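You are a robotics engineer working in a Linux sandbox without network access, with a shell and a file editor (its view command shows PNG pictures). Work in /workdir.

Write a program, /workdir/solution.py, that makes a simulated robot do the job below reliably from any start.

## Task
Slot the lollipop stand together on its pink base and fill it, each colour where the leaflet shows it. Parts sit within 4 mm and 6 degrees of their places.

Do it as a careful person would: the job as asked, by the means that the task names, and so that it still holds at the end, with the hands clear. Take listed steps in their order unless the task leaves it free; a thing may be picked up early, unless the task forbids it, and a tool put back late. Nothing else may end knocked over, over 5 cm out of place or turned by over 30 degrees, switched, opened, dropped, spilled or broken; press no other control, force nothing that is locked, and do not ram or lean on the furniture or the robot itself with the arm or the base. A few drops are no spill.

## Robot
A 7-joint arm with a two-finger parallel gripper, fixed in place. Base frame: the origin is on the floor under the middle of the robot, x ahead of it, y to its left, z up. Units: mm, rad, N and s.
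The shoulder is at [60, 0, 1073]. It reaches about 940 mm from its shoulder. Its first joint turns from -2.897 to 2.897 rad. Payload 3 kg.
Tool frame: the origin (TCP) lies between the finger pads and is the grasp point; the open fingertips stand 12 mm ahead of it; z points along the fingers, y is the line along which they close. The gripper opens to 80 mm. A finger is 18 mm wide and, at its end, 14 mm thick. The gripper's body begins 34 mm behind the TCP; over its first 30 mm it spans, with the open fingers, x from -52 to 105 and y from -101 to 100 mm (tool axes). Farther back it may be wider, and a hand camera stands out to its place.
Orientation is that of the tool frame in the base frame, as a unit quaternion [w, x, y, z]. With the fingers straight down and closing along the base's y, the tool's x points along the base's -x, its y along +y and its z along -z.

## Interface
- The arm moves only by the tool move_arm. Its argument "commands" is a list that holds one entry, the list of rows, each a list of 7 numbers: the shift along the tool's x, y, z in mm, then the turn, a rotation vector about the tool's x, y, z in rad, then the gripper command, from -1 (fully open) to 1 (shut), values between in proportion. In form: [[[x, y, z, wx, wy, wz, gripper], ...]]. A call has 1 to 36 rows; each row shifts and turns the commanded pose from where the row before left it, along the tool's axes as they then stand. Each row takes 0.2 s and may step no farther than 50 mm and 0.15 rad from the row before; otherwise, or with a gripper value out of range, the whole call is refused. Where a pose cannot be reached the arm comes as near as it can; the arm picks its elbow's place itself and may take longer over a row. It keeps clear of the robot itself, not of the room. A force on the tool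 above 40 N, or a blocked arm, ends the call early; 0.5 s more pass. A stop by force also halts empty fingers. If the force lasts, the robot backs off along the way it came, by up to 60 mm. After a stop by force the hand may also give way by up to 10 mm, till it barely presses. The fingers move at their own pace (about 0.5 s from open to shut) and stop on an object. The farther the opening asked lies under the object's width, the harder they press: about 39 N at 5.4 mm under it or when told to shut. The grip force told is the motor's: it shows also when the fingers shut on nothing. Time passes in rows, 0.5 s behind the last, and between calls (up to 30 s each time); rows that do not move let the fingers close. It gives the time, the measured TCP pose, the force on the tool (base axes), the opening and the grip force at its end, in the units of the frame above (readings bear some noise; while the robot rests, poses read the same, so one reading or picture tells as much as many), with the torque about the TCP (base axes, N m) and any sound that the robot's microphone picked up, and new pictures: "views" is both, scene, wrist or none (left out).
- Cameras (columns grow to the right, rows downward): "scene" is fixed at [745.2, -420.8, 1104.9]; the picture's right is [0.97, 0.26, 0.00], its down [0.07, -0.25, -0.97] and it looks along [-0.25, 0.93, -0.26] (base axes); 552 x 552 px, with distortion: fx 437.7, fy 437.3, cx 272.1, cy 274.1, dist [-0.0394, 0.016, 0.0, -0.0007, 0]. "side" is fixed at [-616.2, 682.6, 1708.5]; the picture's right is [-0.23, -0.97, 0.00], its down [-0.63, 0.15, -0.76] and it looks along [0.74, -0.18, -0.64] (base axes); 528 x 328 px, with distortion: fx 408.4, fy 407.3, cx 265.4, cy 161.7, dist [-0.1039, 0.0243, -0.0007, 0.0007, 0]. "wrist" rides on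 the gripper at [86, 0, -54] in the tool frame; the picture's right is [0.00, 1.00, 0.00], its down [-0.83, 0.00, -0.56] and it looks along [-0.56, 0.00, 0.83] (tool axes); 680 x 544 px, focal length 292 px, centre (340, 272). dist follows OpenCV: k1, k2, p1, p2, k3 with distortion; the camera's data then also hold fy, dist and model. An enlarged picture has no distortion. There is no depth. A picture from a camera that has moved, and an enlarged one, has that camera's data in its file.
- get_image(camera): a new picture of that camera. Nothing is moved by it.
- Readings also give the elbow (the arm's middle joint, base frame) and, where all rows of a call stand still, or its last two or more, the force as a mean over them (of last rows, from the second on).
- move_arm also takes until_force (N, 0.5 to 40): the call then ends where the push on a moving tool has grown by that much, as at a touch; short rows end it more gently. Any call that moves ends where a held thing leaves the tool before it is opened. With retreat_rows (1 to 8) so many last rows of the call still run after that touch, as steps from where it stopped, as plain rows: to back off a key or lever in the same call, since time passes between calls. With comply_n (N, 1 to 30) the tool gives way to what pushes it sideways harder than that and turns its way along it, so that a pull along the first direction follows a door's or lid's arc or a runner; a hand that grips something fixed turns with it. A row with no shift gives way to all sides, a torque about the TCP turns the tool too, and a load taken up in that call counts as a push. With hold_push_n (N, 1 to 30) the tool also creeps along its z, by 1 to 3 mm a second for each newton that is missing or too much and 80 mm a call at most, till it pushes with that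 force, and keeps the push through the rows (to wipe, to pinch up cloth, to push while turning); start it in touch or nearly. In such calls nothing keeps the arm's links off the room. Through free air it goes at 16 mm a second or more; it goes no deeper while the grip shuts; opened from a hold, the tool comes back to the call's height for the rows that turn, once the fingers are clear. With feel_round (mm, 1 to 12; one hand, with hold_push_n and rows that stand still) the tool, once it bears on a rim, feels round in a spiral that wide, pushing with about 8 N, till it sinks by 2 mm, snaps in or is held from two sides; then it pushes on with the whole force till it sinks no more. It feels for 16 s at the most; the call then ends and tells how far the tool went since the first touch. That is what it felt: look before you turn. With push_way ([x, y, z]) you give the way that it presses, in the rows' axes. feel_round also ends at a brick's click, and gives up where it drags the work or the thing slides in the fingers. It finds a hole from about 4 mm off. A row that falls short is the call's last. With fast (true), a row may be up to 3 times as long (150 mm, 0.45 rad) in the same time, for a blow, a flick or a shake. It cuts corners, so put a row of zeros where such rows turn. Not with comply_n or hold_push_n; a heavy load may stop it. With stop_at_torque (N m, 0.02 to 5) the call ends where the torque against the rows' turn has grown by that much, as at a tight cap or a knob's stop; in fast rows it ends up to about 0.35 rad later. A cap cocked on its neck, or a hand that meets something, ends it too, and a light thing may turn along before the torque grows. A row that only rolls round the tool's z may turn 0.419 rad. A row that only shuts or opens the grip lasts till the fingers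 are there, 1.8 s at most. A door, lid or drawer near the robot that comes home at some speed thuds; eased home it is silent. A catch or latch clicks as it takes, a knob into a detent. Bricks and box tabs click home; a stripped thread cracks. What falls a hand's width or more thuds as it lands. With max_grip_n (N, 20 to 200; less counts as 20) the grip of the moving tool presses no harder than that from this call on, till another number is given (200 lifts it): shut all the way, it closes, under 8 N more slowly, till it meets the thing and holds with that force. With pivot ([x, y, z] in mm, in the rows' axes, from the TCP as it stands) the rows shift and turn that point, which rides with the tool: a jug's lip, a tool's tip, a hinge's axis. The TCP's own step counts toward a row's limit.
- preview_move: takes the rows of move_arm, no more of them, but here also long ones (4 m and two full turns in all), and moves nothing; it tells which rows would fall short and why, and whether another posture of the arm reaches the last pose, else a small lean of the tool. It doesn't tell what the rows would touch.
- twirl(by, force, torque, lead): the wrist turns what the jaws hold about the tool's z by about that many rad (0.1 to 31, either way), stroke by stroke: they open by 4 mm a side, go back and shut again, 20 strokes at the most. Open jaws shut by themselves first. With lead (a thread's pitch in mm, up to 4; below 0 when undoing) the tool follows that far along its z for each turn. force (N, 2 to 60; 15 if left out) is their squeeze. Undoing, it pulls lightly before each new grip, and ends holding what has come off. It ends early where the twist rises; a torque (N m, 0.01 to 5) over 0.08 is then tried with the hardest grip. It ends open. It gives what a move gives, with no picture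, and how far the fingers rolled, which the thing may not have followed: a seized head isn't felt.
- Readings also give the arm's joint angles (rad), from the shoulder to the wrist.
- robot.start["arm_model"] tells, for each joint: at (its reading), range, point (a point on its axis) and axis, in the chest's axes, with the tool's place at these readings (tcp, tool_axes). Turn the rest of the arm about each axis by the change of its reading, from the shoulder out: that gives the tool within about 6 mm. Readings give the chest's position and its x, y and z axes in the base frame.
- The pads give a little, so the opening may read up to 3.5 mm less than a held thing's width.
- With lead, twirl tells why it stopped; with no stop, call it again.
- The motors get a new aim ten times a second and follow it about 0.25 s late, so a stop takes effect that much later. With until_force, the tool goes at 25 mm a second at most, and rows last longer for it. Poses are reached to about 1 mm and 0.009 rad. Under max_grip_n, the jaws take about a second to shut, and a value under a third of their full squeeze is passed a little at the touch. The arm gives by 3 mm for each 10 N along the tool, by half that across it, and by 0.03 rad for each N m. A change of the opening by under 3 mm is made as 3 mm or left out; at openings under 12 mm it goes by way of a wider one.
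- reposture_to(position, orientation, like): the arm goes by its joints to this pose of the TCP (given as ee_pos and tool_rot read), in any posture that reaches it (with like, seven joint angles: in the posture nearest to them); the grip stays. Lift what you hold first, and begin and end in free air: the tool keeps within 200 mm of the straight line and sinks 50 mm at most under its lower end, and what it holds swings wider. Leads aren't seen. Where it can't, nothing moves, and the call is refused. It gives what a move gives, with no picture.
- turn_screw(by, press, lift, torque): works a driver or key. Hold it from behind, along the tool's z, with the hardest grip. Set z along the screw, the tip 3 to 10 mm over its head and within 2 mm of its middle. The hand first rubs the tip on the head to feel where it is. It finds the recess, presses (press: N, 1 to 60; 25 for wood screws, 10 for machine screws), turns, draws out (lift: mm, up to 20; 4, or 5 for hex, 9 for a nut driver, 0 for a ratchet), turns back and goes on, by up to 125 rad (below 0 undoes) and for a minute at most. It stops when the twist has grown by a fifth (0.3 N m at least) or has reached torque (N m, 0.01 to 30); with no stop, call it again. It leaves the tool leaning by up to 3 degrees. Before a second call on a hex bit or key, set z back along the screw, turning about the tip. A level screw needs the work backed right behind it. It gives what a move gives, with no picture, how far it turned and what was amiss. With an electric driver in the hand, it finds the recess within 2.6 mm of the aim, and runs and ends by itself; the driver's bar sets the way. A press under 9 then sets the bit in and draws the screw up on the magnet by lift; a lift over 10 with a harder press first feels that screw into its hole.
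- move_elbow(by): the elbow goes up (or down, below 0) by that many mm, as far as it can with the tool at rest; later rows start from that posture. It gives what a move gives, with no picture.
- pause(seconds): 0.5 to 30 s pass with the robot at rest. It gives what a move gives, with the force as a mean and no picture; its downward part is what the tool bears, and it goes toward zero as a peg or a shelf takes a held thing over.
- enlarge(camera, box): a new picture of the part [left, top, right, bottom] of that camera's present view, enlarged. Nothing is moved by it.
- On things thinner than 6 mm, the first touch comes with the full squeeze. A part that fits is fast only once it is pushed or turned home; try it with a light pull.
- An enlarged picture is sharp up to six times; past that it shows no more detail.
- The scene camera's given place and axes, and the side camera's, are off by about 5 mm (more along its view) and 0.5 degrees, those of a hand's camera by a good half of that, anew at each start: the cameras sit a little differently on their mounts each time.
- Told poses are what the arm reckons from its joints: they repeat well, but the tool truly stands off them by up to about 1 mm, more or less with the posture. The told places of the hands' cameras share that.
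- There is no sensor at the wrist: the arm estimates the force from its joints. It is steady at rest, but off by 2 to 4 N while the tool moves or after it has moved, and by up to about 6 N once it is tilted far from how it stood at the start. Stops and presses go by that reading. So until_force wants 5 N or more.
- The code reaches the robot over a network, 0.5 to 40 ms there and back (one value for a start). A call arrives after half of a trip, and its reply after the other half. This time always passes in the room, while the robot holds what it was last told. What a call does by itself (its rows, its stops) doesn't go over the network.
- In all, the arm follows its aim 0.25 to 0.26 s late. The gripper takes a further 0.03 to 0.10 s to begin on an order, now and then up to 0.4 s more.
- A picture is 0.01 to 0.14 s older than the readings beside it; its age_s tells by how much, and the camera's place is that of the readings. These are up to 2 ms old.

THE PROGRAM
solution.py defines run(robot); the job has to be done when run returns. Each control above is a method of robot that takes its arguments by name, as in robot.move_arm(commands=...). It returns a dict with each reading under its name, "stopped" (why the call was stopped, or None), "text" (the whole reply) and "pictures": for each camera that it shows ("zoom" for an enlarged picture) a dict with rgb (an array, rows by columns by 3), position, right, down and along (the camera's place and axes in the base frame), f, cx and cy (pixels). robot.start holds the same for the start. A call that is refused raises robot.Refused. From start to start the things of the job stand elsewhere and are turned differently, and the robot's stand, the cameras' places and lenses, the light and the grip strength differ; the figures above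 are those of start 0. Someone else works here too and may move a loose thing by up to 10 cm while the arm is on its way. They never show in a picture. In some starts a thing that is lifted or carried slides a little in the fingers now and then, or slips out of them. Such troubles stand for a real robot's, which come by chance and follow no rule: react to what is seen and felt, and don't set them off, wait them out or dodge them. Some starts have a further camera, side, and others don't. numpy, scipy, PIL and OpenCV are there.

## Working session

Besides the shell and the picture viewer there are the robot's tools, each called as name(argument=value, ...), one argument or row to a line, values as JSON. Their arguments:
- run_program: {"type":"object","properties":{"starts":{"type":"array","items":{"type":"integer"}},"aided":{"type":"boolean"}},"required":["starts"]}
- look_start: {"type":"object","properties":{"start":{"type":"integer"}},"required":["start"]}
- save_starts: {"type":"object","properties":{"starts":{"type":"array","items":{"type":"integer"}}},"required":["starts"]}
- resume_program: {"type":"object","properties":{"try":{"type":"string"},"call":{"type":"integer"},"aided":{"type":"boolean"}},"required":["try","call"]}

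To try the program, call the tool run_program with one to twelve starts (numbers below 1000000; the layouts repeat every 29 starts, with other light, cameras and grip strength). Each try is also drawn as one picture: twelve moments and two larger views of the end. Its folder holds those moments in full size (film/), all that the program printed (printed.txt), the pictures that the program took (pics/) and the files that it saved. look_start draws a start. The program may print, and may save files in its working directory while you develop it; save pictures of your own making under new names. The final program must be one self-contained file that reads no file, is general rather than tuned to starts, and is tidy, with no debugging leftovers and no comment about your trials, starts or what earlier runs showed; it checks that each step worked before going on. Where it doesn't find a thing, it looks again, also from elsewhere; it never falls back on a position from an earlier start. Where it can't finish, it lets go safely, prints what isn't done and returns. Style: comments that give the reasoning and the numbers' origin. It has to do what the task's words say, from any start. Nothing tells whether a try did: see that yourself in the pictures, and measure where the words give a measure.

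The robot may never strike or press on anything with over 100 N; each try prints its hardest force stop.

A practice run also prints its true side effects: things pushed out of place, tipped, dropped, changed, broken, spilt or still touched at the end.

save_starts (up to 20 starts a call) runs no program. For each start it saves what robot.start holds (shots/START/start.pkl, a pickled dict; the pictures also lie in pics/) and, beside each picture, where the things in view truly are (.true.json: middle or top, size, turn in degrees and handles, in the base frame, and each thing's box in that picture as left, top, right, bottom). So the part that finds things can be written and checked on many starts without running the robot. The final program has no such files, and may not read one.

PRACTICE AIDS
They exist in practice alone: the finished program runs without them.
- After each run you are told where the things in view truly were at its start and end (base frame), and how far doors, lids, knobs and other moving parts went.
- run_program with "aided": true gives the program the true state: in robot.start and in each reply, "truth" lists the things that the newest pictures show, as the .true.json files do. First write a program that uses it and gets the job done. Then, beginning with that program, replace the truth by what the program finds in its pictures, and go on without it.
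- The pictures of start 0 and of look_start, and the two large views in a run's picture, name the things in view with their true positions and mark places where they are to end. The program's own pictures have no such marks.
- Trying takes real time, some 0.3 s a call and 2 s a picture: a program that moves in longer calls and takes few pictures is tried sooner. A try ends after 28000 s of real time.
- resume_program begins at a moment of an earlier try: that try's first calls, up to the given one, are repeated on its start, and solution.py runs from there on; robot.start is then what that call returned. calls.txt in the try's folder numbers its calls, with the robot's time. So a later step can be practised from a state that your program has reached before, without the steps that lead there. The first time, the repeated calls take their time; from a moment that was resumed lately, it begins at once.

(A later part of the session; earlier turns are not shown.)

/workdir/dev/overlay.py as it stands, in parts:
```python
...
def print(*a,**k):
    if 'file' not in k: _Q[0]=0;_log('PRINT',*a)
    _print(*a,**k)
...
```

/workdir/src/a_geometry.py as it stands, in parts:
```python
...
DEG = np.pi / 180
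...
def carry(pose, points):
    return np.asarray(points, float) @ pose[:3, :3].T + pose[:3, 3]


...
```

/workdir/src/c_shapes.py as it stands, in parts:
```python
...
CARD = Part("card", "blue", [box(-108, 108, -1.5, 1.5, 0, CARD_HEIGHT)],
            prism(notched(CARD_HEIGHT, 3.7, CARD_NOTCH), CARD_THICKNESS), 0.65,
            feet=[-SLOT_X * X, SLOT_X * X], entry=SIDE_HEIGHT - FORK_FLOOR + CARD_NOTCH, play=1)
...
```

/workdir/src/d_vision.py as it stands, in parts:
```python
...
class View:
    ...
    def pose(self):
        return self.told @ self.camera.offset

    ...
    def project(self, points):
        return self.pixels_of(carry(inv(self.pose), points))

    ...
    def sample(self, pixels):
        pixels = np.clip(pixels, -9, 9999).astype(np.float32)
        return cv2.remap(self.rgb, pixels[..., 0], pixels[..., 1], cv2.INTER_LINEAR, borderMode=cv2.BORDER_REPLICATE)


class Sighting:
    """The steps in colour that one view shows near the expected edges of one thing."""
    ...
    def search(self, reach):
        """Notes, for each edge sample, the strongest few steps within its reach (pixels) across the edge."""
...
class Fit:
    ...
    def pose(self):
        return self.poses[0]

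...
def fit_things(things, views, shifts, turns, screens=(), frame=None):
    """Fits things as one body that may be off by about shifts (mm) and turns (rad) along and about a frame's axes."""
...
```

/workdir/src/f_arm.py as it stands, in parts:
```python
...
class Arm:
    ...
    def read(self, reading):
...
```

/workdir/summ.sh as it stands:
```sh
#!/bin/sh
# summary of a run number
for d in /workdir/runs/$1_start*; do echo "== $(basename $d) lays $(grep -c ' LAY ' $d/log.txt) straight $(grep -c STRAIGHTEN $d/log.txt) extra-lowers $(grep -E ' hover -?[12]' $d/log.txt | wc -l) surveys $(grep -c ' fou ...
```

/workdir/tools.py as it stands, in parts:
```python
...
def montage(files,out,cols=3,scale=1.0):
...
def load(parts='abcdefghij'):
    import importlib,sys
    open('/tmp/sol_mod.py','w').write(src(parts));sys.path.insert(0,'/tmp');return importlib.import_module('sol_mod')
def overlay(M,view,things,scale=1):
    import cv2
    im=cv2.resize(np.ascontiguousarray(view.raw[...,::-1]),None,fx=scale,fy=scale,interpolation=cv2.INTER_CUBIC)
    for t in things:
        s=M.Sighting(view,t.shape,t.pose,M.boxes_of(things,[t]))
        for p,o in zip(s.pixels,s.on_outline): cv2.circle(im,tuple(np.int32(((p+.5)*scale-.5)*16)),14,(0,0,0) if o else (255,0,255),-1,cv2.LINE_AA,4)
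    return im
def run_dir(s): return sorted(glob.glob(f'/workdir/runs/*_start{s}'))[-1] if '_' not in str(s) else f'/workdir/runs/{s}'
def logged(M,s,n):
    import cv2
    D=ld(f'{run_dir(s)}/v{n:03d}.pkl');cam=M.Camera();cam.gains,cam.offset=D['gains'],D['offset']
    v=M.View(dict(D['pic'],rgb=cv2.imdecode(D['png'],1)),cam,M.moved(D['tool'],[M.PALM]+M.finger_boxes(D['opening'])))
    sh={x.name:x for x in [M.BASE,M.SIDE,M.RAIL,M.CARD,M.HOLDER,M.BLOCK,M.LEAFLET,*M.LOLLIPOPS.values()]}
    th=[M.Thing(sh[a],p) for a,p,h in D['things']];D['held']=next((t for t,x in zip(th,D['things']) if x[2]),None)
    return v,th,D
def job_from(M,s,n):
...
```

run_program(
  starts=[4,5,6,7,8,9],
  aided=true,
)

```text
start 4: the program ran to its end; ended at 315 s after 205 calls; force stops 0; side effects: lolly green is still touched; picture: runs/024_start4/film.png
truly, at the start (base frame, mm): stand base middle [399.0, 555.0, 752.0], turned -47.0 degrees; stepped side middle [171.0, 763.0, 833.0], turned -45.0 degrees; stepped side middle [259.0, 738.0, 833.0], turned 135.0 degrees; drilled rail middle [41.0, 733.0, 751.0], turned 145.0 degrees; drilled rail middle [193.0, 548.0, 751.0], turned 148.0 degrees; header card middle [169.0, 703.0, 792.0], turned -45.0 degrees; red lollipop middle [604.0, 455.0, 748.0], turned -160.0 degrees; yellow lollipop middle [612.0, 326.0, 793.0], turned -19.0 degrees; green lollipop middle [266.0, 405.0, 749.0], turned -38.0 degrees; green lollipop middle [615.0, 208.0, 748.0], turned 110.0 degrees; red lollipop middle [593.0, 204.0, 749.0], turned 34.0 degrees; yellow lollipop middle [335.0, 345.0, 748.0], turned -100.0 degrees; drilled block middle [544.0, 341.0, 754.0], turned -36.0 degrees
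truly, at the end (base frame, mm): stand base middle [399.0, 555.0, 752.0], turned -47.0 degrees; stepped side middle [335.0, 622.0, 837.0], turned 43.0 degrees; stepped side middle [461.0, 487.0, 837.0], turned 43.0 degrees; drilled rail middle [402.0, 558.0, 841.0], turned 133.0 degrees; drilled rail middle [368.0, 526.0, 796.0], turned 133.0 degrees; header card middle [433.0, 587.0, 934.0], turned -47.0 degrees; red lollipop middle [415.0, 261.0, 748.0], turned -114.0 degrees; yellow lollipop middle [612.0, 326.0, 793.0], turned -19.0 degrees; green lollipop middle [281.0, 396.0, 749.0], turned -180.0 degrees; green lollipop middle [616.0, 208.0, 788.0], turned 110.0 degrees; red lollipop middle [567.0, 175.0, 749.0], turned 79.0 degrees; yellow lollipop middle [335.0, 345.0, 748.0], turned -100.0 degrees; drilled block middle [544.0, 341.0, 754.0], turned -36.0 degrees; leaflet middle [762.0, 528.0, 873.0], turned -46.0 degrees
Trying again: the green lollipop is not where it was
Not finished: there is no room for the green lollipop
t 314.5 calls 205 pics 60 cpu 53

start 5: the program ran to its end; ended at 721 s after 490 calls; force stops 0; side effects: none; picture: runs/024_start5/film.png
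truly, at the start (base frame, mm): stand base middle [553.0, 372.0, 752.0], turned -49.0 degrees; stepped side middle [314.0, 567.0, 833.0], turned -29.0 degrees; stepped side middle [406.0, 566.0, 833.0], turned 151.0 degrees; drilled rail middle [191.0, 486.0, 751.0], turned -60.0 degrees; drilled rail middle [458.0, 268.0, 751.0], turned -48.0 degrees; header card middle [328.0, 509.0, 792.0], turned -29.0 degrees; red lollipop middle [728.0, 258.0, 748.0], turned 53.0 degrees; yellow lollipop middle [782.0, 267.0, 748.0], turned 84.0 degrees; green lollipop middle [323.0, 323.0, 748.0], turned -130.0 degrees; green lollipop middle [561.0, 117.0, 748.0], turned 15.0 degrees; red lollipop middle [912.0, 51.0, 748.0], turned 161.0 degrees; yellow lollipop middle [728.0, -21.0, 748.0], turned 0.0 degrees; drilled block middle [714.0, 149.0, 754.0], turned -45.0 degrees
truly, at the end (base frame, mm): stand base middle [553.0, 372.0, 752.0], turned -49.0 degrees; stepped side middle [494.0, 442.0, 837.0], turned 41.0 degrees; stepped side middle [614.0, 302.0, 837.0], turned 41.0 degrees; drilled rail middle [559.0, 376.0, 841.0], turned -49.0 degrees; drilled rail middle [522.0, 345.0, 796.0], turned 131.0 degrees; header card middle [590.0, 403.0, 934.0], turned 131.0 degrees; red lollipop middle [561.0, 378.0, 881.0], turned 75.0 degrees; yellow lollipop middle [525.0, 347.0, 836.0], turned 52.0 degrees; green lollipop middle [561.0, 305.0, 836.0], turned 150.0 degrees; green lollipop middle [525.0, 420.0, 881.0], turned 159.0 degrees; red lollipop middle [488.0, 389.0, 836.0], turned 172.0 degrees; yellow lollipop middle [598.0, 336.0, 881.0], turned 174.0 degrees; leaflet middle [864.0, 393.0, 873.0], turned -42.0 degrees; drilled block middle [714.0, 149.0, 754.0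], turned -45.0 degrees
Trying again: the red lollipop has slipped out
t 720.8 calls 490 pics 144 cpu 85

start 6: the program ran to its end; ended at 78 s after 38 calls; force stops 0; side effects: lolly red is still touched; picture: runs/024_start6/film.png
truly, at the start (base frame, mm): stand base middle [524.0, 496.0, 752.0], turned -38.0 degrees; stepped side middle [297.0, 711.0, 833.0], turned -20.0 degrees; stepped side middle [387.0, 724.0, 833.0], turned 160.0 degrees; drilled rail middle [194.0, 584.0, 751.0], turned 143.0 degrees; drilled rail middle [396.0, 430.0, 751.0], turned -49.0 degrees; header card middle [319.0, 655.0, 792.0], turned -20.0 degrees; red lollipop middle [680.0, 360.0, 748.0], turned -162.0 degrees; yellow lollipop middle [419.0, 290.0, 748.0], turned -61.0 degrees; green lollipop middle [575.0, 152.0, 748.0], turned -144.0 degrees; green lollipop middle [692.0, 69.0, 748.0], turned 128.0 degrees; red lollipop middle [538.0, 261.0, 748.0], turned -77.0 degrees; yellow lollipop middle [762.0, 422.0, 748.0], turned -123.0 degrees; drilled block middle [679.0, 255.0, 754.0], turned -45.0 degrees
truly, at the end (base frame, mm): stand base middle [524.0, 496.0, 752.0], turned -38.0 degrees; stepped side middle [297.0, 711.0, 833.0], turned -20.0 degrees; stepped side middle [387.0, 724.0, 833.0], turned 160.0 degrees; drilled rail middle [194.0, 584.0, 751.0], turned 143.0 degrees; drilled rail middle [396.0, 430.0, 751.0], turned -49.0 degrees; header card middle [319.0, 655.0, 792.0], turned -20.0 degrees; red lollipop middle [682.0, 360.0, 798.0], turned -161.0 degrees; yellow lollipop middle [419.0, 290.0, 748.0], turned -61.0 degrees; green lollipop middle [575.0, 152.0, 748.0], turned -144.0 degrees; green lollipop middle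 [692.0, 69.0, 748.0], turned 128.0 degrees; red lollipop middle [538.0, 261.0, 748.0], turned -77.0 degrees; yellow lollipop middle [762.0, 422.0, 748.0], turned -123.0 degrees; drilled block middle [679.0, 255.0, 754.0], turned -45.0 degrees; leaflet middle [838.0, 536.0, 873.0], turned -46.0 degrees
Not finished: there is no room for the red lollipop
t 77.9 calls 38 pics 15 cpu 36

start 7: the program ran to its end; ended at 2023 s after 1263 calls; force stops 0; side effects: none; picture: runs/024_start7/film.png
truly, at the start (base frame, mm): stand base middle [558.0, 361.0, 752.0], turned -45.0 degrees; stepped side middle [377.0, 610.0, 833.0], turned -70.0 degrees; stepped side middle [446.0, 550.0, 833.0], turned 110.0 degrees; drilled rail middle [283.0, 435.0, 751.0], turned -54.0 degrees; drilled rail middle [441.0, 213.0, 751.0], turned 138.0 degrees; header card middle [350.0, 557.0, 792.0], turned -70.0 degrees; red lollipop middle [824.0, 206.0, 748.0], turned 140.0 degrees; yellow lollipop middle [668.0, 456.0, 748.0], turned -73.0 degrees; green lollipop middle [898.0, 138.0, 748.0], turned 100.0 degrees; green lollipop middle [450.0, 290.0, 748.0], turned -147.0 degrees; red lollipop middle [821.0, 21.0, 748.0], turned 124.0 degrees; yellow lollipop middle [560.0, 124.0, 748.0], turned 144.0 degrees; drilled block middle [714.0, 149.0, 754.0], turned -45.0 degrees; panel holder middle [391.0, 572.0, 753.0], turned -70.0 degrees
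truly, at the end (base frame, mm): stand base middle [559.0, 361.0, 752.0], turned -45.0 degrees; stepped side middle [494.0, 427.0, 837.0], turned 45.0 degrees; stepped side middle [624.0, 296.0, 837.0], turned 45.0 degrees; drilled rail middle [564.0, 366.0, 841.0], turned 135.0 degrees; drilled rail middle [530.0, 332.0, 796.0], turned -45.0 degrees; header card middle [341.0, 565.0, 792.0], turned -70.0 degrees; red lollipop middle [627.0, 99.0, 748.0], turned 2.0 degrees; yellow lollipop middle [178.0, 625.0, 748.0], turned -29.0 degrees; green lollipop middle [702.0, -25.0, 748.0], turned 9.0 degrees; green lollipop middle [79.0, 578.0, 748.0], turned -147.0 degrees; red lollipop middle [804.0, -34.0, 748.0], turned -11.0 degrees; yellow lollipop middle [560.0, 124.0, 748.0], turned 144.0 degrees; panel holder middle [388.0, 571.0, 753.0], turned -70.0 degrees
Trying again: the back rail does not go in
Trying again: the header card does not go in
Trying again: the header card does not go in
Trying again: the header card does not go in
Trying again: the header card does not go in
Trying again: the header card does not go in
Trying again: the header card does not go in
Trying again: the header card does not go in
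Trying again: the header card does not go in
Not finished: the same step keeps failing
t 2023.0 calls 1263 pics 336 cpu 162

start 8: the program ran to its end; ended at 556 s after 394 calls; force stops 0; side effects: none; picture: runs/024_start8/film.png
truly, at the start (base frame, mm): stand base middle [433.0, 566.0, 752.0], turned 36.0 degrees; stepped side middle [163.0, 697.0, 833.0], turned -42.0 degrees; stepped side middle [252.0, 677.0, 833.0], turned 138.0 degrees; drilled rail middle [57.0, 590.0, 751.0], turned 141.0 degrees; drilled rail middle [310.0, 314.0, 751.0], turned -41.0 degrees; header card middle [163.0, 638.0, 792.0], turned -42.0 degrees; red lollipop middle [592.0, 334.0, 748.0], turned 62.0 degrees; yellow lollipop middle [570.0, 97.0, 748.0], turned 131.0 degrees; green lollipop middle [480.0, 170.0, 749.0], turned -17.0 degrees; green lollipop middle [502.0, 430.0, 748.0], turned 140.0 degrees; red lollipop middle [413.0, 185.0, 748.0], turned 120.0 degrees; yellow lollipop middle [523.0, 108.0, 748.0], turned 176.0 degrees; panel holder middle [192.0, 671.0, 753.0], turned -42.0 degrees
truly, at the end (base frame, mm): stand base middle [433.0, 566.0, 752.0], turned 36.0 degrees; stepped side middle [358.0, 513.0, 837.0], turned 126.0 degrees; stepped side middle [507.0, 621.0, 837.0], turned 126.0 degrees; drilled rail middle [429.0, 572.0, 841.0], turned 36.0 degrees; drilled rail middle [457.0, 533.0, 796.0], turned -144.0 degrees; header card middle [404.0, 606.0, 934.0], turned -144.0 degrees; red lollipop middle [427.0, 575.0, 881.0], turned -161.0 degrees; yellow lollipop middle [473.0, 608.0, 881.0], turned -138.0 degrees; green lollipop middle [501.0, 569.0, 836.0], turned -142.0 degrees; green lollipop middle [382.0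, 543.0, 881.0], turned -126.0 degrees; red lollipop middle [410.0, 503.0, 836.0], turned -142.0 degrees; yellow lollipop middle [456.0, 536.0, 836.0], turned -164.0 degrees; leaflet middle [796.0, 564.0, 873.0], turned -46.0 degrees; drilled block middle [537.0, 255.0, 754.0], turned -45.0 degrees
t 556.2 calls 394 pics 124 cpu 58

start 9: the program ran to its end; ended at 296 s after 160 calls; force stops 0; side effects: none; picture: runs/024_start9/film.png
truly, at the start (base frame, mm): stand base middle [508.0, 601.0, 752.0], turned 52.0 degrees; stepped side middle [215.0, 724.0, 833.0], turned -13.0 degrees; stepped side middle [303.0, 749.0, 833.0], turned 167.0 degrees; drilled rail middle [146.0, 552.0, 751.0], turned 154.0 degrees; drilled rail middle [419.0, 414.0, 751.0], turned -25.0 degrees; header card middle [244.0, 672.0, 792.0], turned -13.0 degrees; red lollipop middle [714.0, 289.0, 748.0], turned -160.0 degrees; yellow lollipop middle [805.0, 173.0, 748.0], turned -124.0 degrees; green lollipop middle [483.0, 236.0, 748.0], turned 40.0 degrees; green lollipop middle [553.0, 428.0, 748.0], turned 28.0 degrees; red lollipop middle [620.0, 354.0, 748.0], turned 68.0 degrees; yellow lollipop middle [604.0, 99.0, 748.0], turned -80.0 degrees; panel holder middle [254.0, 715.0, 753.0], turned -13.0 degrees
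truly, at the end (base frame, mm): stand base middle [508.0, 601.0, 752.0], turned 52.0 degrees; stepped side middle [451.0, 528.0, 837.0], turned 142.0 degrees; stepped side middle [568.0, 677.0, 837.0], turned 142.0 degrees; drilled rail middle [146.0, 552.0, 751.0], turned 154.0 degrees; drilled rail middle [419.0, 414.0, 751.0], turned -25.0 degrees; header card middle [244.0, 672.0, 792.0], turned -13.0 degrees; red lollipop middle [363.0, 343.0, 748.0], turned 67.0 degrees; yellow lollipop middle [805.0, 173.0, 748.0], turned -124.0 degrees; green lollipop middle [483.0, 236.0, 748.0], turned 40.0 degrees; green lollipop middle [327.0, 398.0, 748.0], turned -108.0 degrees; red lollipop middle [738.0, 69.0, 748.0], turned -67.0 degrees; yellow lollipop middle [604.0, 99.0, 748.0], turned -80.0 degrees; panel holder middle [254.0, 715.0, 753.0], turned -13.0 degrees
Not finished: the right side leans and cannot be reached
t 295.8 calls 160 pics 45 cpu 89
```

```bash
cd /workdir && ./summ.sh 024; for s in 4 6; do tail -8 runs/024_start$s/log.txt | head -5| cut -c1-170; done; grep -A14 "SEAT back rail" runs/024_start7/log.txt | head -15 | cut -c1-150;  grep -B4 -A14 "SEAT header" runs/024_start7/log.txt | head -19 | cut -c1-150
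```

```text
== 024_start4 lays 3 straight 0 extra-lowers 0 surveys 2  [ste 0, ste 0, dri 0, dri 0, hea 0, yel 5,]
== 024_start5 lays 4 straight 0 extra-lowers 0 surveys 4  [ste 0, ste 0, dri 0, dri 0, hea 0, red 5, yel 5, gre 5, gre 5, red 5, yel 5,]
== 024_start6 lays 1 straight 0 extra-lowers 0 surveys 1  [ste 0, ste 0, hea 0, red 81,]
== 024_start7 lays 5 straight 0 extra-lowers 36 surveys 45  [ste 0, ste 0, dri 0, dri 0, hea 3,]
== 024_start8 lays 2 straight 0 extra-lowers 0 surveys 1  [ste 0, ste 0, dri 0, dri 0, hea 0, red 5, yel 5, gre 4, gre 5, red 5, yel 5,]
== 024_start9 lays 3 straight 1 extra-lowers 0 surveys 2  [ste 0, ste 4, hea 0,]
  310 c200     fit green  1 v [58] sup 0.65 col 0.88 n 33 d [ 0.1  0.3 -0.4] [-0.3  0.9 -0.2] err [ 1.9 -0.6  0.5] 81
  310 c200     fit green  1 v [58] sup 0.63 col 0.89 n 34 d [ 0.3 -1.2  1.2] [-0.5  1.3  0.2] err [ 1.1 -1.7  1.4] 81
  310 c200     fit green  1 v [58] sup 0.64 col 0.89 n 33 d [-0.3  0.6 -0.4] [-0.2  0.7 -0.9] err [ 1.  -1.2  0.6] 81
  314 c205    ! enlarge  {'2.10 times; it has an f, cx and cy of its own': ''} None None
  314 c205     held green  v 60 sup 0.48 first 0.32/44 slid [-3.5  1.8 -2. ] [-3.7 35.1  0.8] err [ 2.2  1.3 21.8] 81 op 25.8
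   70 c31      fit red lo 1 v [12] sup 0.85 col 0.75 n 56 d [-0.1  0.2 -0.7] [-0.6 -0.2 -0. ] err [ 1.3 -0.9  0.1] 81
   73 c33      fit red lo 1 v [13] sup 0.81 col 0.76 n 60 d [ 0.3 -0.9 -0.7] [-0.1 -0.1 -0. ] err [ 1.7 -1.8 -0.7] 81
   73 c33      fit red lo 1 v [13] sup 0.83 col 0.76 n 60 d [-0.1  0.2 -1.2] [-0.7 -0.3  0. ] err [ 1.5 -1.4 -0.4] 81
   78 c38     ! enlarge  {'3.36 times; it has an f, cx and cy of its own': ''} None None
   78 c38      held red lo v 15 sup 0.63 first 0.47/44 slid [-1.2  0.9 -1.2] [-3.2 35.2  0.8] err [ -2.2   8.3 -16.6] 81 op 25.5
  374 c232 SEAT back rail
  379 c235     held rail v 65 sup 0.96 first 0.96/1 slid [-0.2 -0.1 -0.3] [-0.  -0.1  0. ] err [0.7 0.9 0.5] 0 op 29.8
  379 c235     stand v [65] share 0.95 n 791 d [ 0.5  0.3 -0.7] l[-0.  0. -0.]t0 r[ 0.1  0.1 -0. ]t0 f[ 0.3  0.1 -0. ]t0
  379 c235   misfit [ -0.1  -0.8 110.4] [ -0.1  -0.8 110.1]
  382 c237     held rail v 66 sup 0.88 first 0.88/1 slid [ 0.   0.1 -0.3] [ 0.  -0.5 -0. ] err [0.5 0.8 1. ] 0 op 29.8
  382 c237     stand v [66] share 0.96 n 415 d [ 0.6  0.1 -0.8] l[-0.1  0.3 -0. ]t0 r[0. 0. 0.]t0 f[ 0.3  0.2 -0.3]t0
  382 c237   misfit [-0.8 -0.  21. ] [-0.8 -0.1 18.7]
  384 c239   hover 0 [-0.3  0.5 20.1] [-0.3  0.4 17.8] F [-1.5  0.6 -0.9]
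  387 c240   lower [0.5 1.  2.6] [ 0.6  0.6 -0.6] F [-1.4 -1.8  4.1]
  387 c241     held rail v 67 sup 0.98 first 0.98/1 slid [-0.1  0.1 -0. ] [-0.  -0.2  0.1] err [1.1 0.4 1.4] 0 op 29.8
  387 c241     stand v [67] share 0.96 n 455 d [ 0.7  0.2 -0.8] l[-0.2  0.3 -0. ]t0 r[ 0.  0. -0.]t0 f[ 0.2  0.2 -0.1]t0
  387 c241   misfit [0.7 0.6 3. ] [ 0.8  0.6 -0.6]
  388 c243     held rail v 68 sup 0.88 first 0.88/1 slid [ 0.1 -0.1  0.1] [ 0.  -0.1 -0. ] err [0.6 0.3 1.2] 0 op 29.8
  388 c243     stand v [68] share 0.95 n 416 d [ 0.6  0.2 -0.5] l[-0.1  0.3 -0. ]t0 r[0. 0. 0.]t0 f[ 0.3  0.3 -0.3]t0
  388 c243   misfit [ 0.5  0.3 19.4] [ 0.5  0.3 16.2]
  482 c308 TAKE card [350.  559.  746.9] cost 0.6 gap 17 rise 50 z [  0.   0. -10.] cpu 80
  496 c316     fit card 1 v [87] sup 0.82 col 0.93 n 134 d [ 0.1 -2.4 -0. ] [-0.2  0.2 -0. ] err [-0.1 -0.4  0.8] 0
  498 c318     fit card 1 v [88] sup 0.90 col 0.99 n 92 d [0.5 0.3 0.5] [ 0.8 -0.1 -0.2] err [ 0.4 -0.1  1.3] 0
  503 c322     held card v 89 sup 0.74 first 0.62/38 slid [ 0.9  0.3 -4.3] [ 0.1 -0.5 -0. ] err [-0.1 -0.6  6.1] 0 op 2.5
  503 c322 SEAT header card
  515 c328     held card v 90 sup 0.90 first 0.90/1 slid [0.5 0.5 0.1] [ 0.   0.2 -0.1] err [0.2 1.  5.6] 1 op 2.5
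  515 c328     stand v [90] share 0.89 n 1195 d [ 0.3  0.5 -0.7] l[ 0.1  0.1 -0. ]t0 r[ 0.1  0.  -0. ]t0 f[ 0.5  0.3 -0.1]t0 b[0.  0.1 0. ]t0
  515 c328   misfit [-0.8  0.1 59.8] [-0.8  1.3 59.1]
  517 c330     held card v 91 sup 0.90 first 0.90/1 slid [0.2 0.1 0.1] [-0.   0.  -0.1] err [-0.5  1.5  5.7] 1 op 2.5
  517 c330     stand v [91] share 0.92 n 1095 d [ 0.3  0.6 -0.9] l[ 0.1  0.1 -0. ]t0 r[ 0.   0.1 -0. ]t0 f[ 0.5  0.2 -0.1]t0 b[-0.1  0.1  0. ]t0
  517 c330   misfit [-0.9 -0.2 41.1] [-0.9 -0.5 40.3]
  519 c332   hover 0 [-0.1 -0.6 40.9] [-0.1 -0.9 40.1] F [-0.5  0.8  0. ]
  524 c333    ! move_arm stopped in row 23: TOUCH {} [-0.5, 1.5, 0.1] 2.5
  524 c333   lower [0.8 0.1 4.4] [ 0.8 -0.6  6.7] F [-1.4  0.7  0.1]
  524 c334     held card v 92 sup 0.92 first 0.92/1 slid [-0.1 -0.4  0.2] [ 0.   0.  -0.1] err [-0.1  1.8  5.4] 0 op 2.5
  524 c334     stand v [92] share 0.99 n 979 d [ 0.2  0.3 -0.7] l[ 0.2  0.1 -0. ]t0 r[ 0.4  0.1 -0. ]t0 f[ 0.4  0.1 -0. ]t0 b[0.1 0.  0. ]t0
  524 c334   misfit [0.2 0.1 4. ] [ 0.2 -0.5  6.3]
  526 c336     held card v 93 sup 0.89 first 0.89/1 slid [-0.   0.3 -0. ] [-0.1 -0.   0. ] err [-0.2  1.9  4.9] 0 op 2.5
  526 c336     stand v [93] share 0.89 n 1109 d [ 0.4  0.4 -0.6] l[-0.  0.  0.]t0 r[-0.   0.2  0. ]t0 f[ 0.2  0.1 -0. ]t0 b[-0.2  0.   0. ]t0
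```

```bash
cd /workdir && cat > cr.py <<'E'
import sys;from tools import *
import cv2
M=load();ims=[]
for a in sys.argv[1:]:
    p=a.split(':');v,th,D=logged(M,p[0],int(p[1].rstrip('rh')))
    x0,y0,x1,y1,sc=map(float,p[2].split(',')) if len(p)>2 else (0,0,999,999,1)
    im=overlay(M,v,[] if p[1][-1]=='r' else [D['held']] if p[1][-1]=='h' else th,sc)[int(y0*sc):int(y1*sc),int(x0*sc):int(x1*sc)].copy();cv2.putText(im,p[0]+':'+p[1],(5,20),0,.7,(0,255,255),2);ims.append(im)
h=max(i.shape[0] for i in ims);cv2.imwrite('v/m.png',np.hstack([np.pad(i,((0,h-i.shape[0]),(0,4),(0,0))) for i in ims]))
E
grep -E "found|LAY" runs/024_start7/log.txt | head -12 | cut -c1-100; grep -E "held (gre|red|yel)" runs/024_start8/log.txt | head -12 | cut -c1-140; python3 cr.py 7:89h:280,0,400,500,1.5 7:90h:280,0,400,500,1.5 7:92r:280,0,400,500,1.5 6:15h 4:60h
```

```text
   32 c26  found 15 missing [] cpu 22
   32 c26  LAY green lollipop
   92 c50  LAY red lollipop
  122 c70  LAY red lollipop
  172 c96  LAY yellow lollipop
  214 c118 LAY green lollipop
  440 c282 found 15 missing [] cpu 76
  596 c378 found 15 missing [] cpu 87
  701 c440 found 14 missing ['card'] cpu 95
  722 c451 found 14 missing ['card'] cpu 95
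  738 c462 found 14 missing ['card'] cpu 96
  758 c473 found 14 missing ['card'] cpu 96
  118 c61      held green  v 18 sup 0.83 first 0.83/1 slid [ 0.1  0.7 -0.5] [-0.2  0.2  0.7] err [2.2 0.3 1.2] 82 op 25.2
  127 c67      held green  v 20 sup 1.00 first 1.00/1 slid [-0.2 -0.3  0.5] [ 0.   0.1 -0. ] err [ 0.4 -1.3  0.5] 80 op 25.2
  326 c210     held green  v 59 sup 1.00 first 1.00/1 slid [ 0.9  1.8 -0.8] [ 0.  -0.4 -0.5] err [ 1.3 -0.2  2.1] 81 op 25.4
  337 c217     held green  v 61 sup 0.90 first 0.90/1 slid [ 0.1 -0.9 -0.2] [-0.  -0.3  0. ] err [ 1.2 -2.3 -0. ] 0 op 25.4
  339 c220     held green  v 63 sup 0.85 first 0.85/1 slid [0.1 0.4 0.1] [-0.   0.2  0. ] err [ 0.8 -2.5 -0.6] 1 op 25.4
  343 c224     held green  v 65 sup 0.87 first 0.87/1 slid [-0.1 -0.1  0.2] [ 0.1  0.1 -0.1] err [ 0.8 -2.9 -0.3] 1 op 25.4
  366 c242     held red lo v 70 sup 0.80 first 0.80/1 slid [-0.2  0.3  0.4] [-0.1  0.7 -0. ] err [ 0.1 -0.5  1.5] 81 op 25.4
  378 c250     held red lo v 72 sup 0.90 first 0.90/1 slid [ 0.2 -0.4  0.1] [-0.1 -0.5  0.1] err [ 1.7 -3.3 -0.5] 0 op 25.4
  380 c253     held red lo v 74 sup 0.81 first 0.81/1 slid [ 0.   0.1 -0.1] [ 0.1  0.2 -0.1] err [ 2.2 -3.3 -0.8] 0 op 25.4
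  384 c256     held red lo v 76 sup 0.78 first 0.78/1 slid [ 0.   0.1 -0.3] [ 0. -0. -0.] err [ 2.2 -3.4 -0.4] 0 op 25.4
  405 c273     held yellow v 81 sup 0.79 first 0.79/1 slid [ 0.7  0.2 -0.3] [-0.2  0.6  0.3] err [-0.  -1.2  3.1] 82 op 25.8
  414 c279     held yellow v 83 sup 0.95 first 0.95/1 slid [ 0.  -0.2  0.4] [-0.1 -0.2  0.1] err [ 2.1 -3.3 -1. ] 0 op 25.8
```

View /workdir/v/m.png

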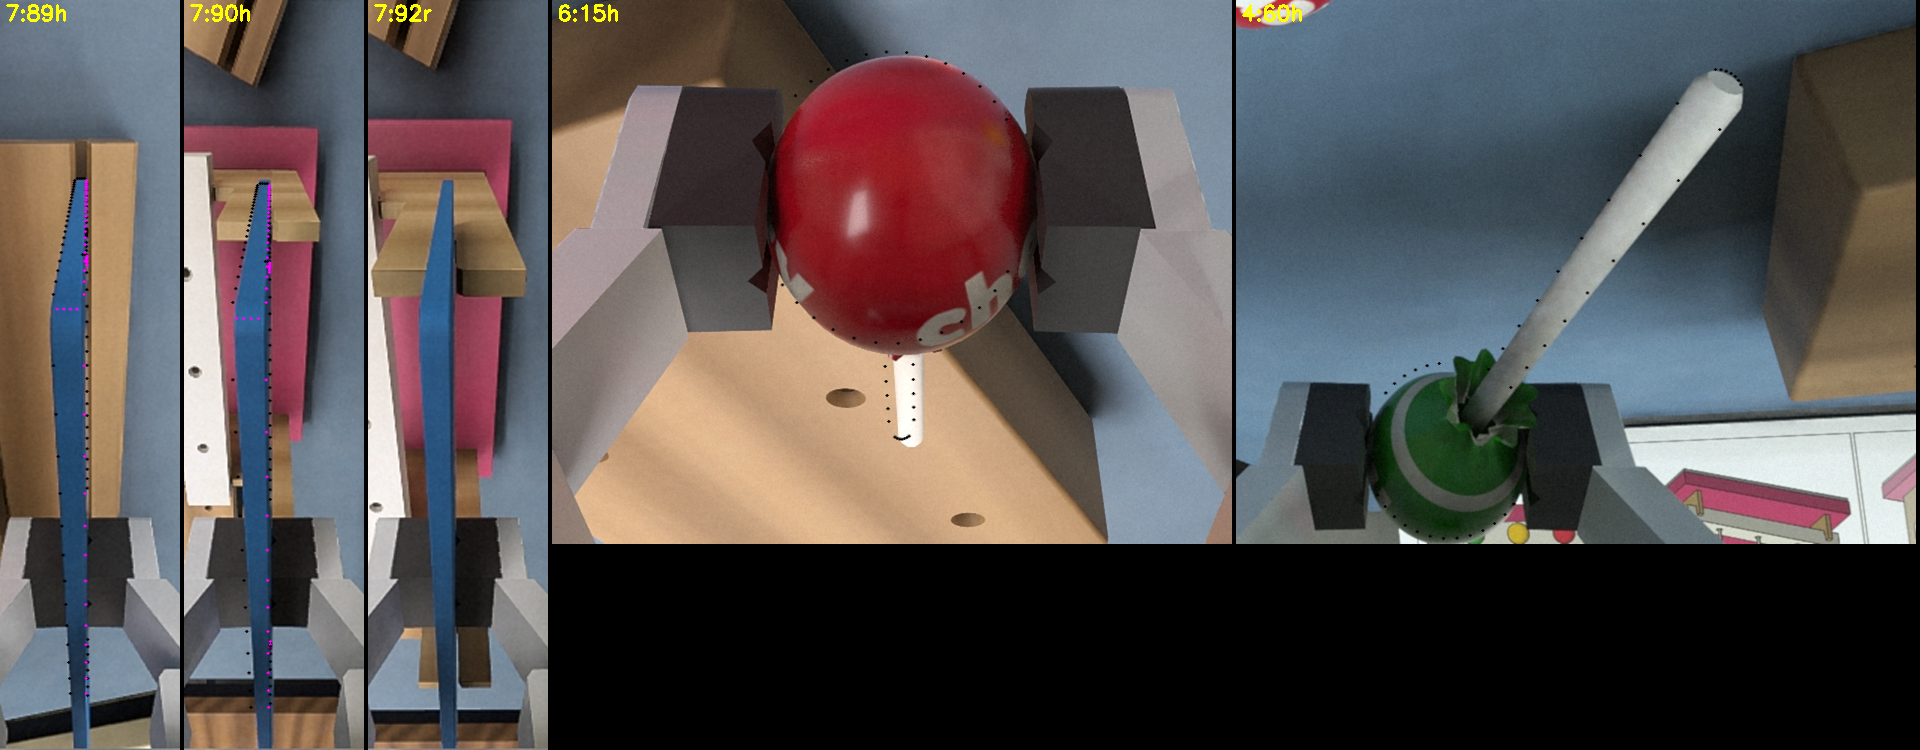

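```bash
cd /workdir && cat > /tmp/t.py <<'E'
import sys;sys.path.insert(0,'/workdir')
from tools import *
import cv2,re,time,collections
np.set_printoptions(precision=2,suppress=True,linewidth=200)
M=load();from sol_mod import *
for s in ('024_start5','024_start8','024_start9','024_start7'):
  R=collections.defaultdict(list);T=[]
  for n in re.findall(r'held (?:red|gre|yel).* v (\d+) sup',open(run_dir(s)+'/log.txt').read()):
    j,v,D=job_from(M,s,int(n));t=j.held
    for k in range(2): f=fit_things([t],[v],1.5,.03,[],D['tool']);t.pose=f.pose
    if f.support<.5: continue
    x=min(D['truth'] or [dict(centre=0,tilt=99)],key=lambda x:norm(t.middle-x.get('centre',0)));T.append(np.arccos(t.pose[2,2])/DEG-x['tilt'])
    g=Sighting(v,t.shape,t.pose,[]);g.search(np.full(len(g.places),4.))
    sc=v.focal/norm(carry(t.pose,g.places)-v.pose[:3,3],axis=1)
    for p,st,w,k in zip(g.places,g.steps[:,0],g.strengths[:,0],sc):
        if w>.3: R[(round(p[2]/4)*4,99) if p[2]>-8 else (round(p[2],1),round(norm(p[:2])*2)/2)].append(st/k)
  print(s,'tilt',np.median(T),' '.join('%g/%g:%.2f(%.2f)'%(*k,np.median(r),np.std(r)) for k,r in sorted(R.items(),reverse=True) if len(r)>8))
v,th,D=logged(M,7,89);card=D['held']
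ims=[]
for s,n in ((8,68),(8,111)):
    v,th,D=logged(M,s,n);card=[t for t in th if t.shape is CARD][0]
    A,B=np.meshgrid(np.arange(-120,120,.25),np.arange(100,-8,-.25))
    ims.append((v.sample(v.project(carry(card.pose,np.stack([A,0*A,B],-1))))[...,::-1]*255).astype(np.uint8))
montage(ims,'v/m.png',2)
E
python3 /tmp/t.py
```

```text
024_start5 tilt 0.4214741111297826 12/99:0.03(0.15) 8/99:-0.11(0.27) 4/99:-0.02(0.13) 0/99:0.05(0.20) -4/99:-0.05(0.09) -9/9:0.19(0.15) -10.3/7.5:0.01(0.25) -11.6/6.5:-0.12(0.15) -13/5:-0.05(0.23) -17/4.5:-0.12(0.26) -19/5.5:-0.12(0.24) -21/6:-0.07(0.34) -22.3/6:-0.00(0.05) -26.3/2:0.07(0.27) -32.2/2:0.07(0.18) -38.1/2:0.06(0.19) -44/2:0.06(0.19) -49.9/2:0.05(0.20) -55.8/2:0.06(0.07) -61.7/2:0.08(0.09) -67.6/2:0.08(0.18) -73.5/2:0.07(0.20) -77/1.5:0.02(0.03) -77.1/1:0.02(0.02) -77.2/1:-0.01(0.03) -77.3/1:-0.02(0.02)
024_start8 tilt -0.14474845827136257 12/99:0.03(0.21) 8/99:-0.07(0.18) 4/99:-0.25(0.44) -4/99:-0.05(0.28) -9/9:0.16(0.34) -10.3/7.5:0.10(0.33) -11.6/6.5:-0.12(0.36) -13/5:-0.02(0.29) -17/4.5:-0.13(0.18) -19/5.5:-0.08(0.18) -21/6:0.08(0.22) -22.3/6:-0.02(0.12) -26.3/2:0.05(0.08) -32.2/2:0.08(0.07) -38.1/2:0.06(0.09) -44/2:0.07(0.17) -49.9/2:0.08(0.06) -55.8/2:0.06(0.05) -61.7/2:0.06(0.07) -67.6/2:0.08(0.05) -73.5/2:0.06(0.15) -77/1.5:0.03(0.04) -77.1/1:0.00(0.13) -77.2/1:-0.01(0.02) -77.3/1:-0.04(0.02)
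024_start9 tilt 0.654226157356689 8/99:-0.01(0.13) 4/99:0.02(0.21) 0/99:0.00(0.30) -4/99:-0.04(0.30) -49.9/2:0.07(0.07) -55.8/2:0.06(0.05) -61.7/2:0.01(0.07) -67.6/2:0.05(0.06)
024_start7 tilt 1.6174151949964255 12/99:0.01(0.19) 8/99:-0.02(0.26) 4/99:-0.08(0.32) -4/99:-0.03(0.40) -21/6:0.05(0.22) -26.3/2:0.08(0.05) -32.2/2:0.03(0.06) -38.1/2:0.04(0.06) -44/2:-0.00(0.06) -49.9/2:0.01(0.06) -55.8/2:-0.01(0.08) -61.7/2:0.00(0.10) -67.6/2:-0.01(0.19) -73.5/2:-0.03(0.06) -77.1/1:0.19(0.06) -77.3/1:0.06(0.03) -77.4/0.5:-0.05(0.02)
```

View /workdir/v/m.png

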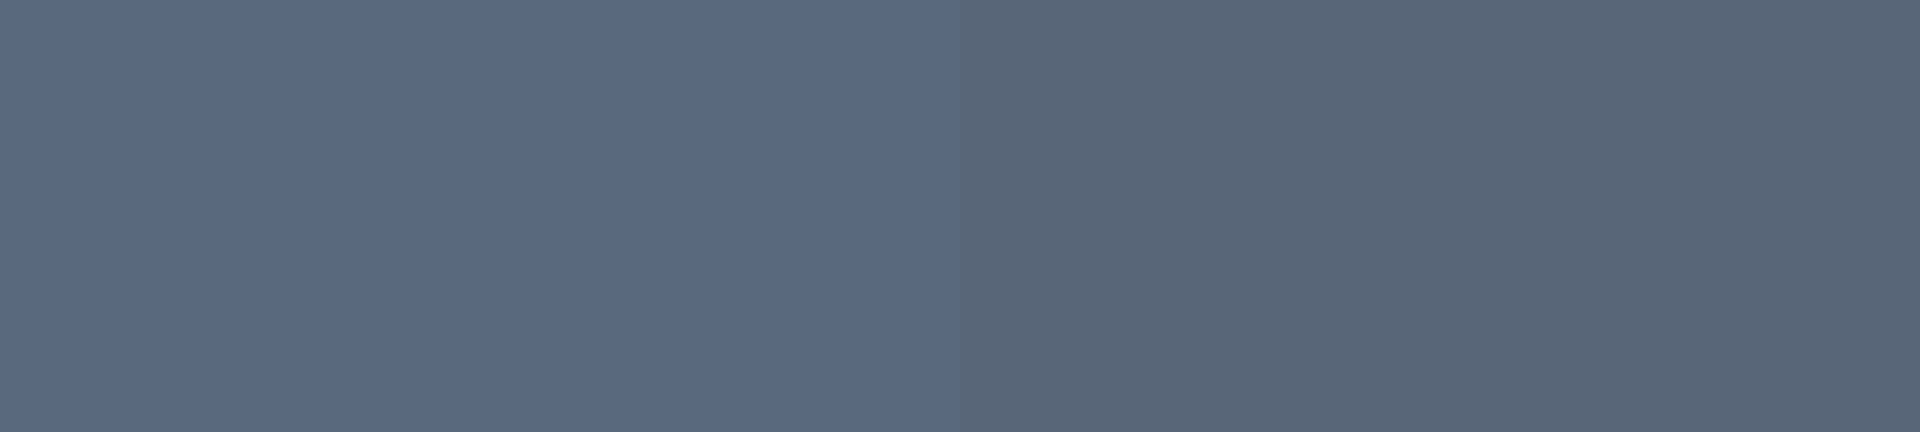

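```bash
cd /workdir && ls && wc -l src/*.py dev/*.py && cat mk.sh summ.sh ed.py
```

```text
__pycache__
cr.py
crop.py
dev
ed.py
mk.sh
pics
runs
shots
show.py
solution.py
src
start0
summ.sh
tools.py
v
   133 src/a_geometry.py
   142 src/b_kinematics.py
   179 src/c_shapes.py
   206 src/d_vision.py
   243 src/e_finding.py
    91 src/f_arm.py
   238 src/g_planning.py
    81 src/h_stand.py
   377 src/i_job.py
    53 dev/calib0.py
    46 dev/ex_base.py
    18 dev/kin.py
    82 dev/overlay.py
    28 dev/t_colour.py
    20 dev/t_held.py
    18 dev/t_plan.py
    29 dev/t_survey.py
    16 dev/truthscene.py
  2000 total
#!/bin/sh
cd /workdir; cat src/*.py > solution.py; [ "$1" = final ] || cat dev/overlay.py >> solution.py; python3 -m py_compile solution.py
#!/bin/sh
# summary of a run number
for d in /workdir/runs/$1_start*; do echo "== $(basename $d) lays $(grep -c ' LAY ' $d/log.txt) straight $(grep -c STRAIGHTEN $d/log.txt) extra-lowers $(grep -E ' hover -?[12]' $d/log.txt | wc -l) surveys $(grep -c ' found ' $d/log.txt) $(grep ' END' $d/log.txt | sed "s/.*END//;s/[(',]//g;s/)/,/g")"; done
import os;os.chdir('/workdir')
def sub(f,a,b):
    f=f if '/' in f else next('src/'+x for x in os.listdir('src') if x.startswith(f+'_'))
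    s=open(f).read();assert s.count(a)==1,(f,s.count(a),a);open(f,'w').write(s.replace(a,b,1))
def between(f,a,b,new):
    f=f if '/' in f else next('src/'+x for x in os.listdir('src') if x.startswith(f+'_'))
    s=open(f).read();i=s.index(a);k=s.index(b,i) if b else len(s);open(f,'w').write(s[:i]+new+s[k:])
```

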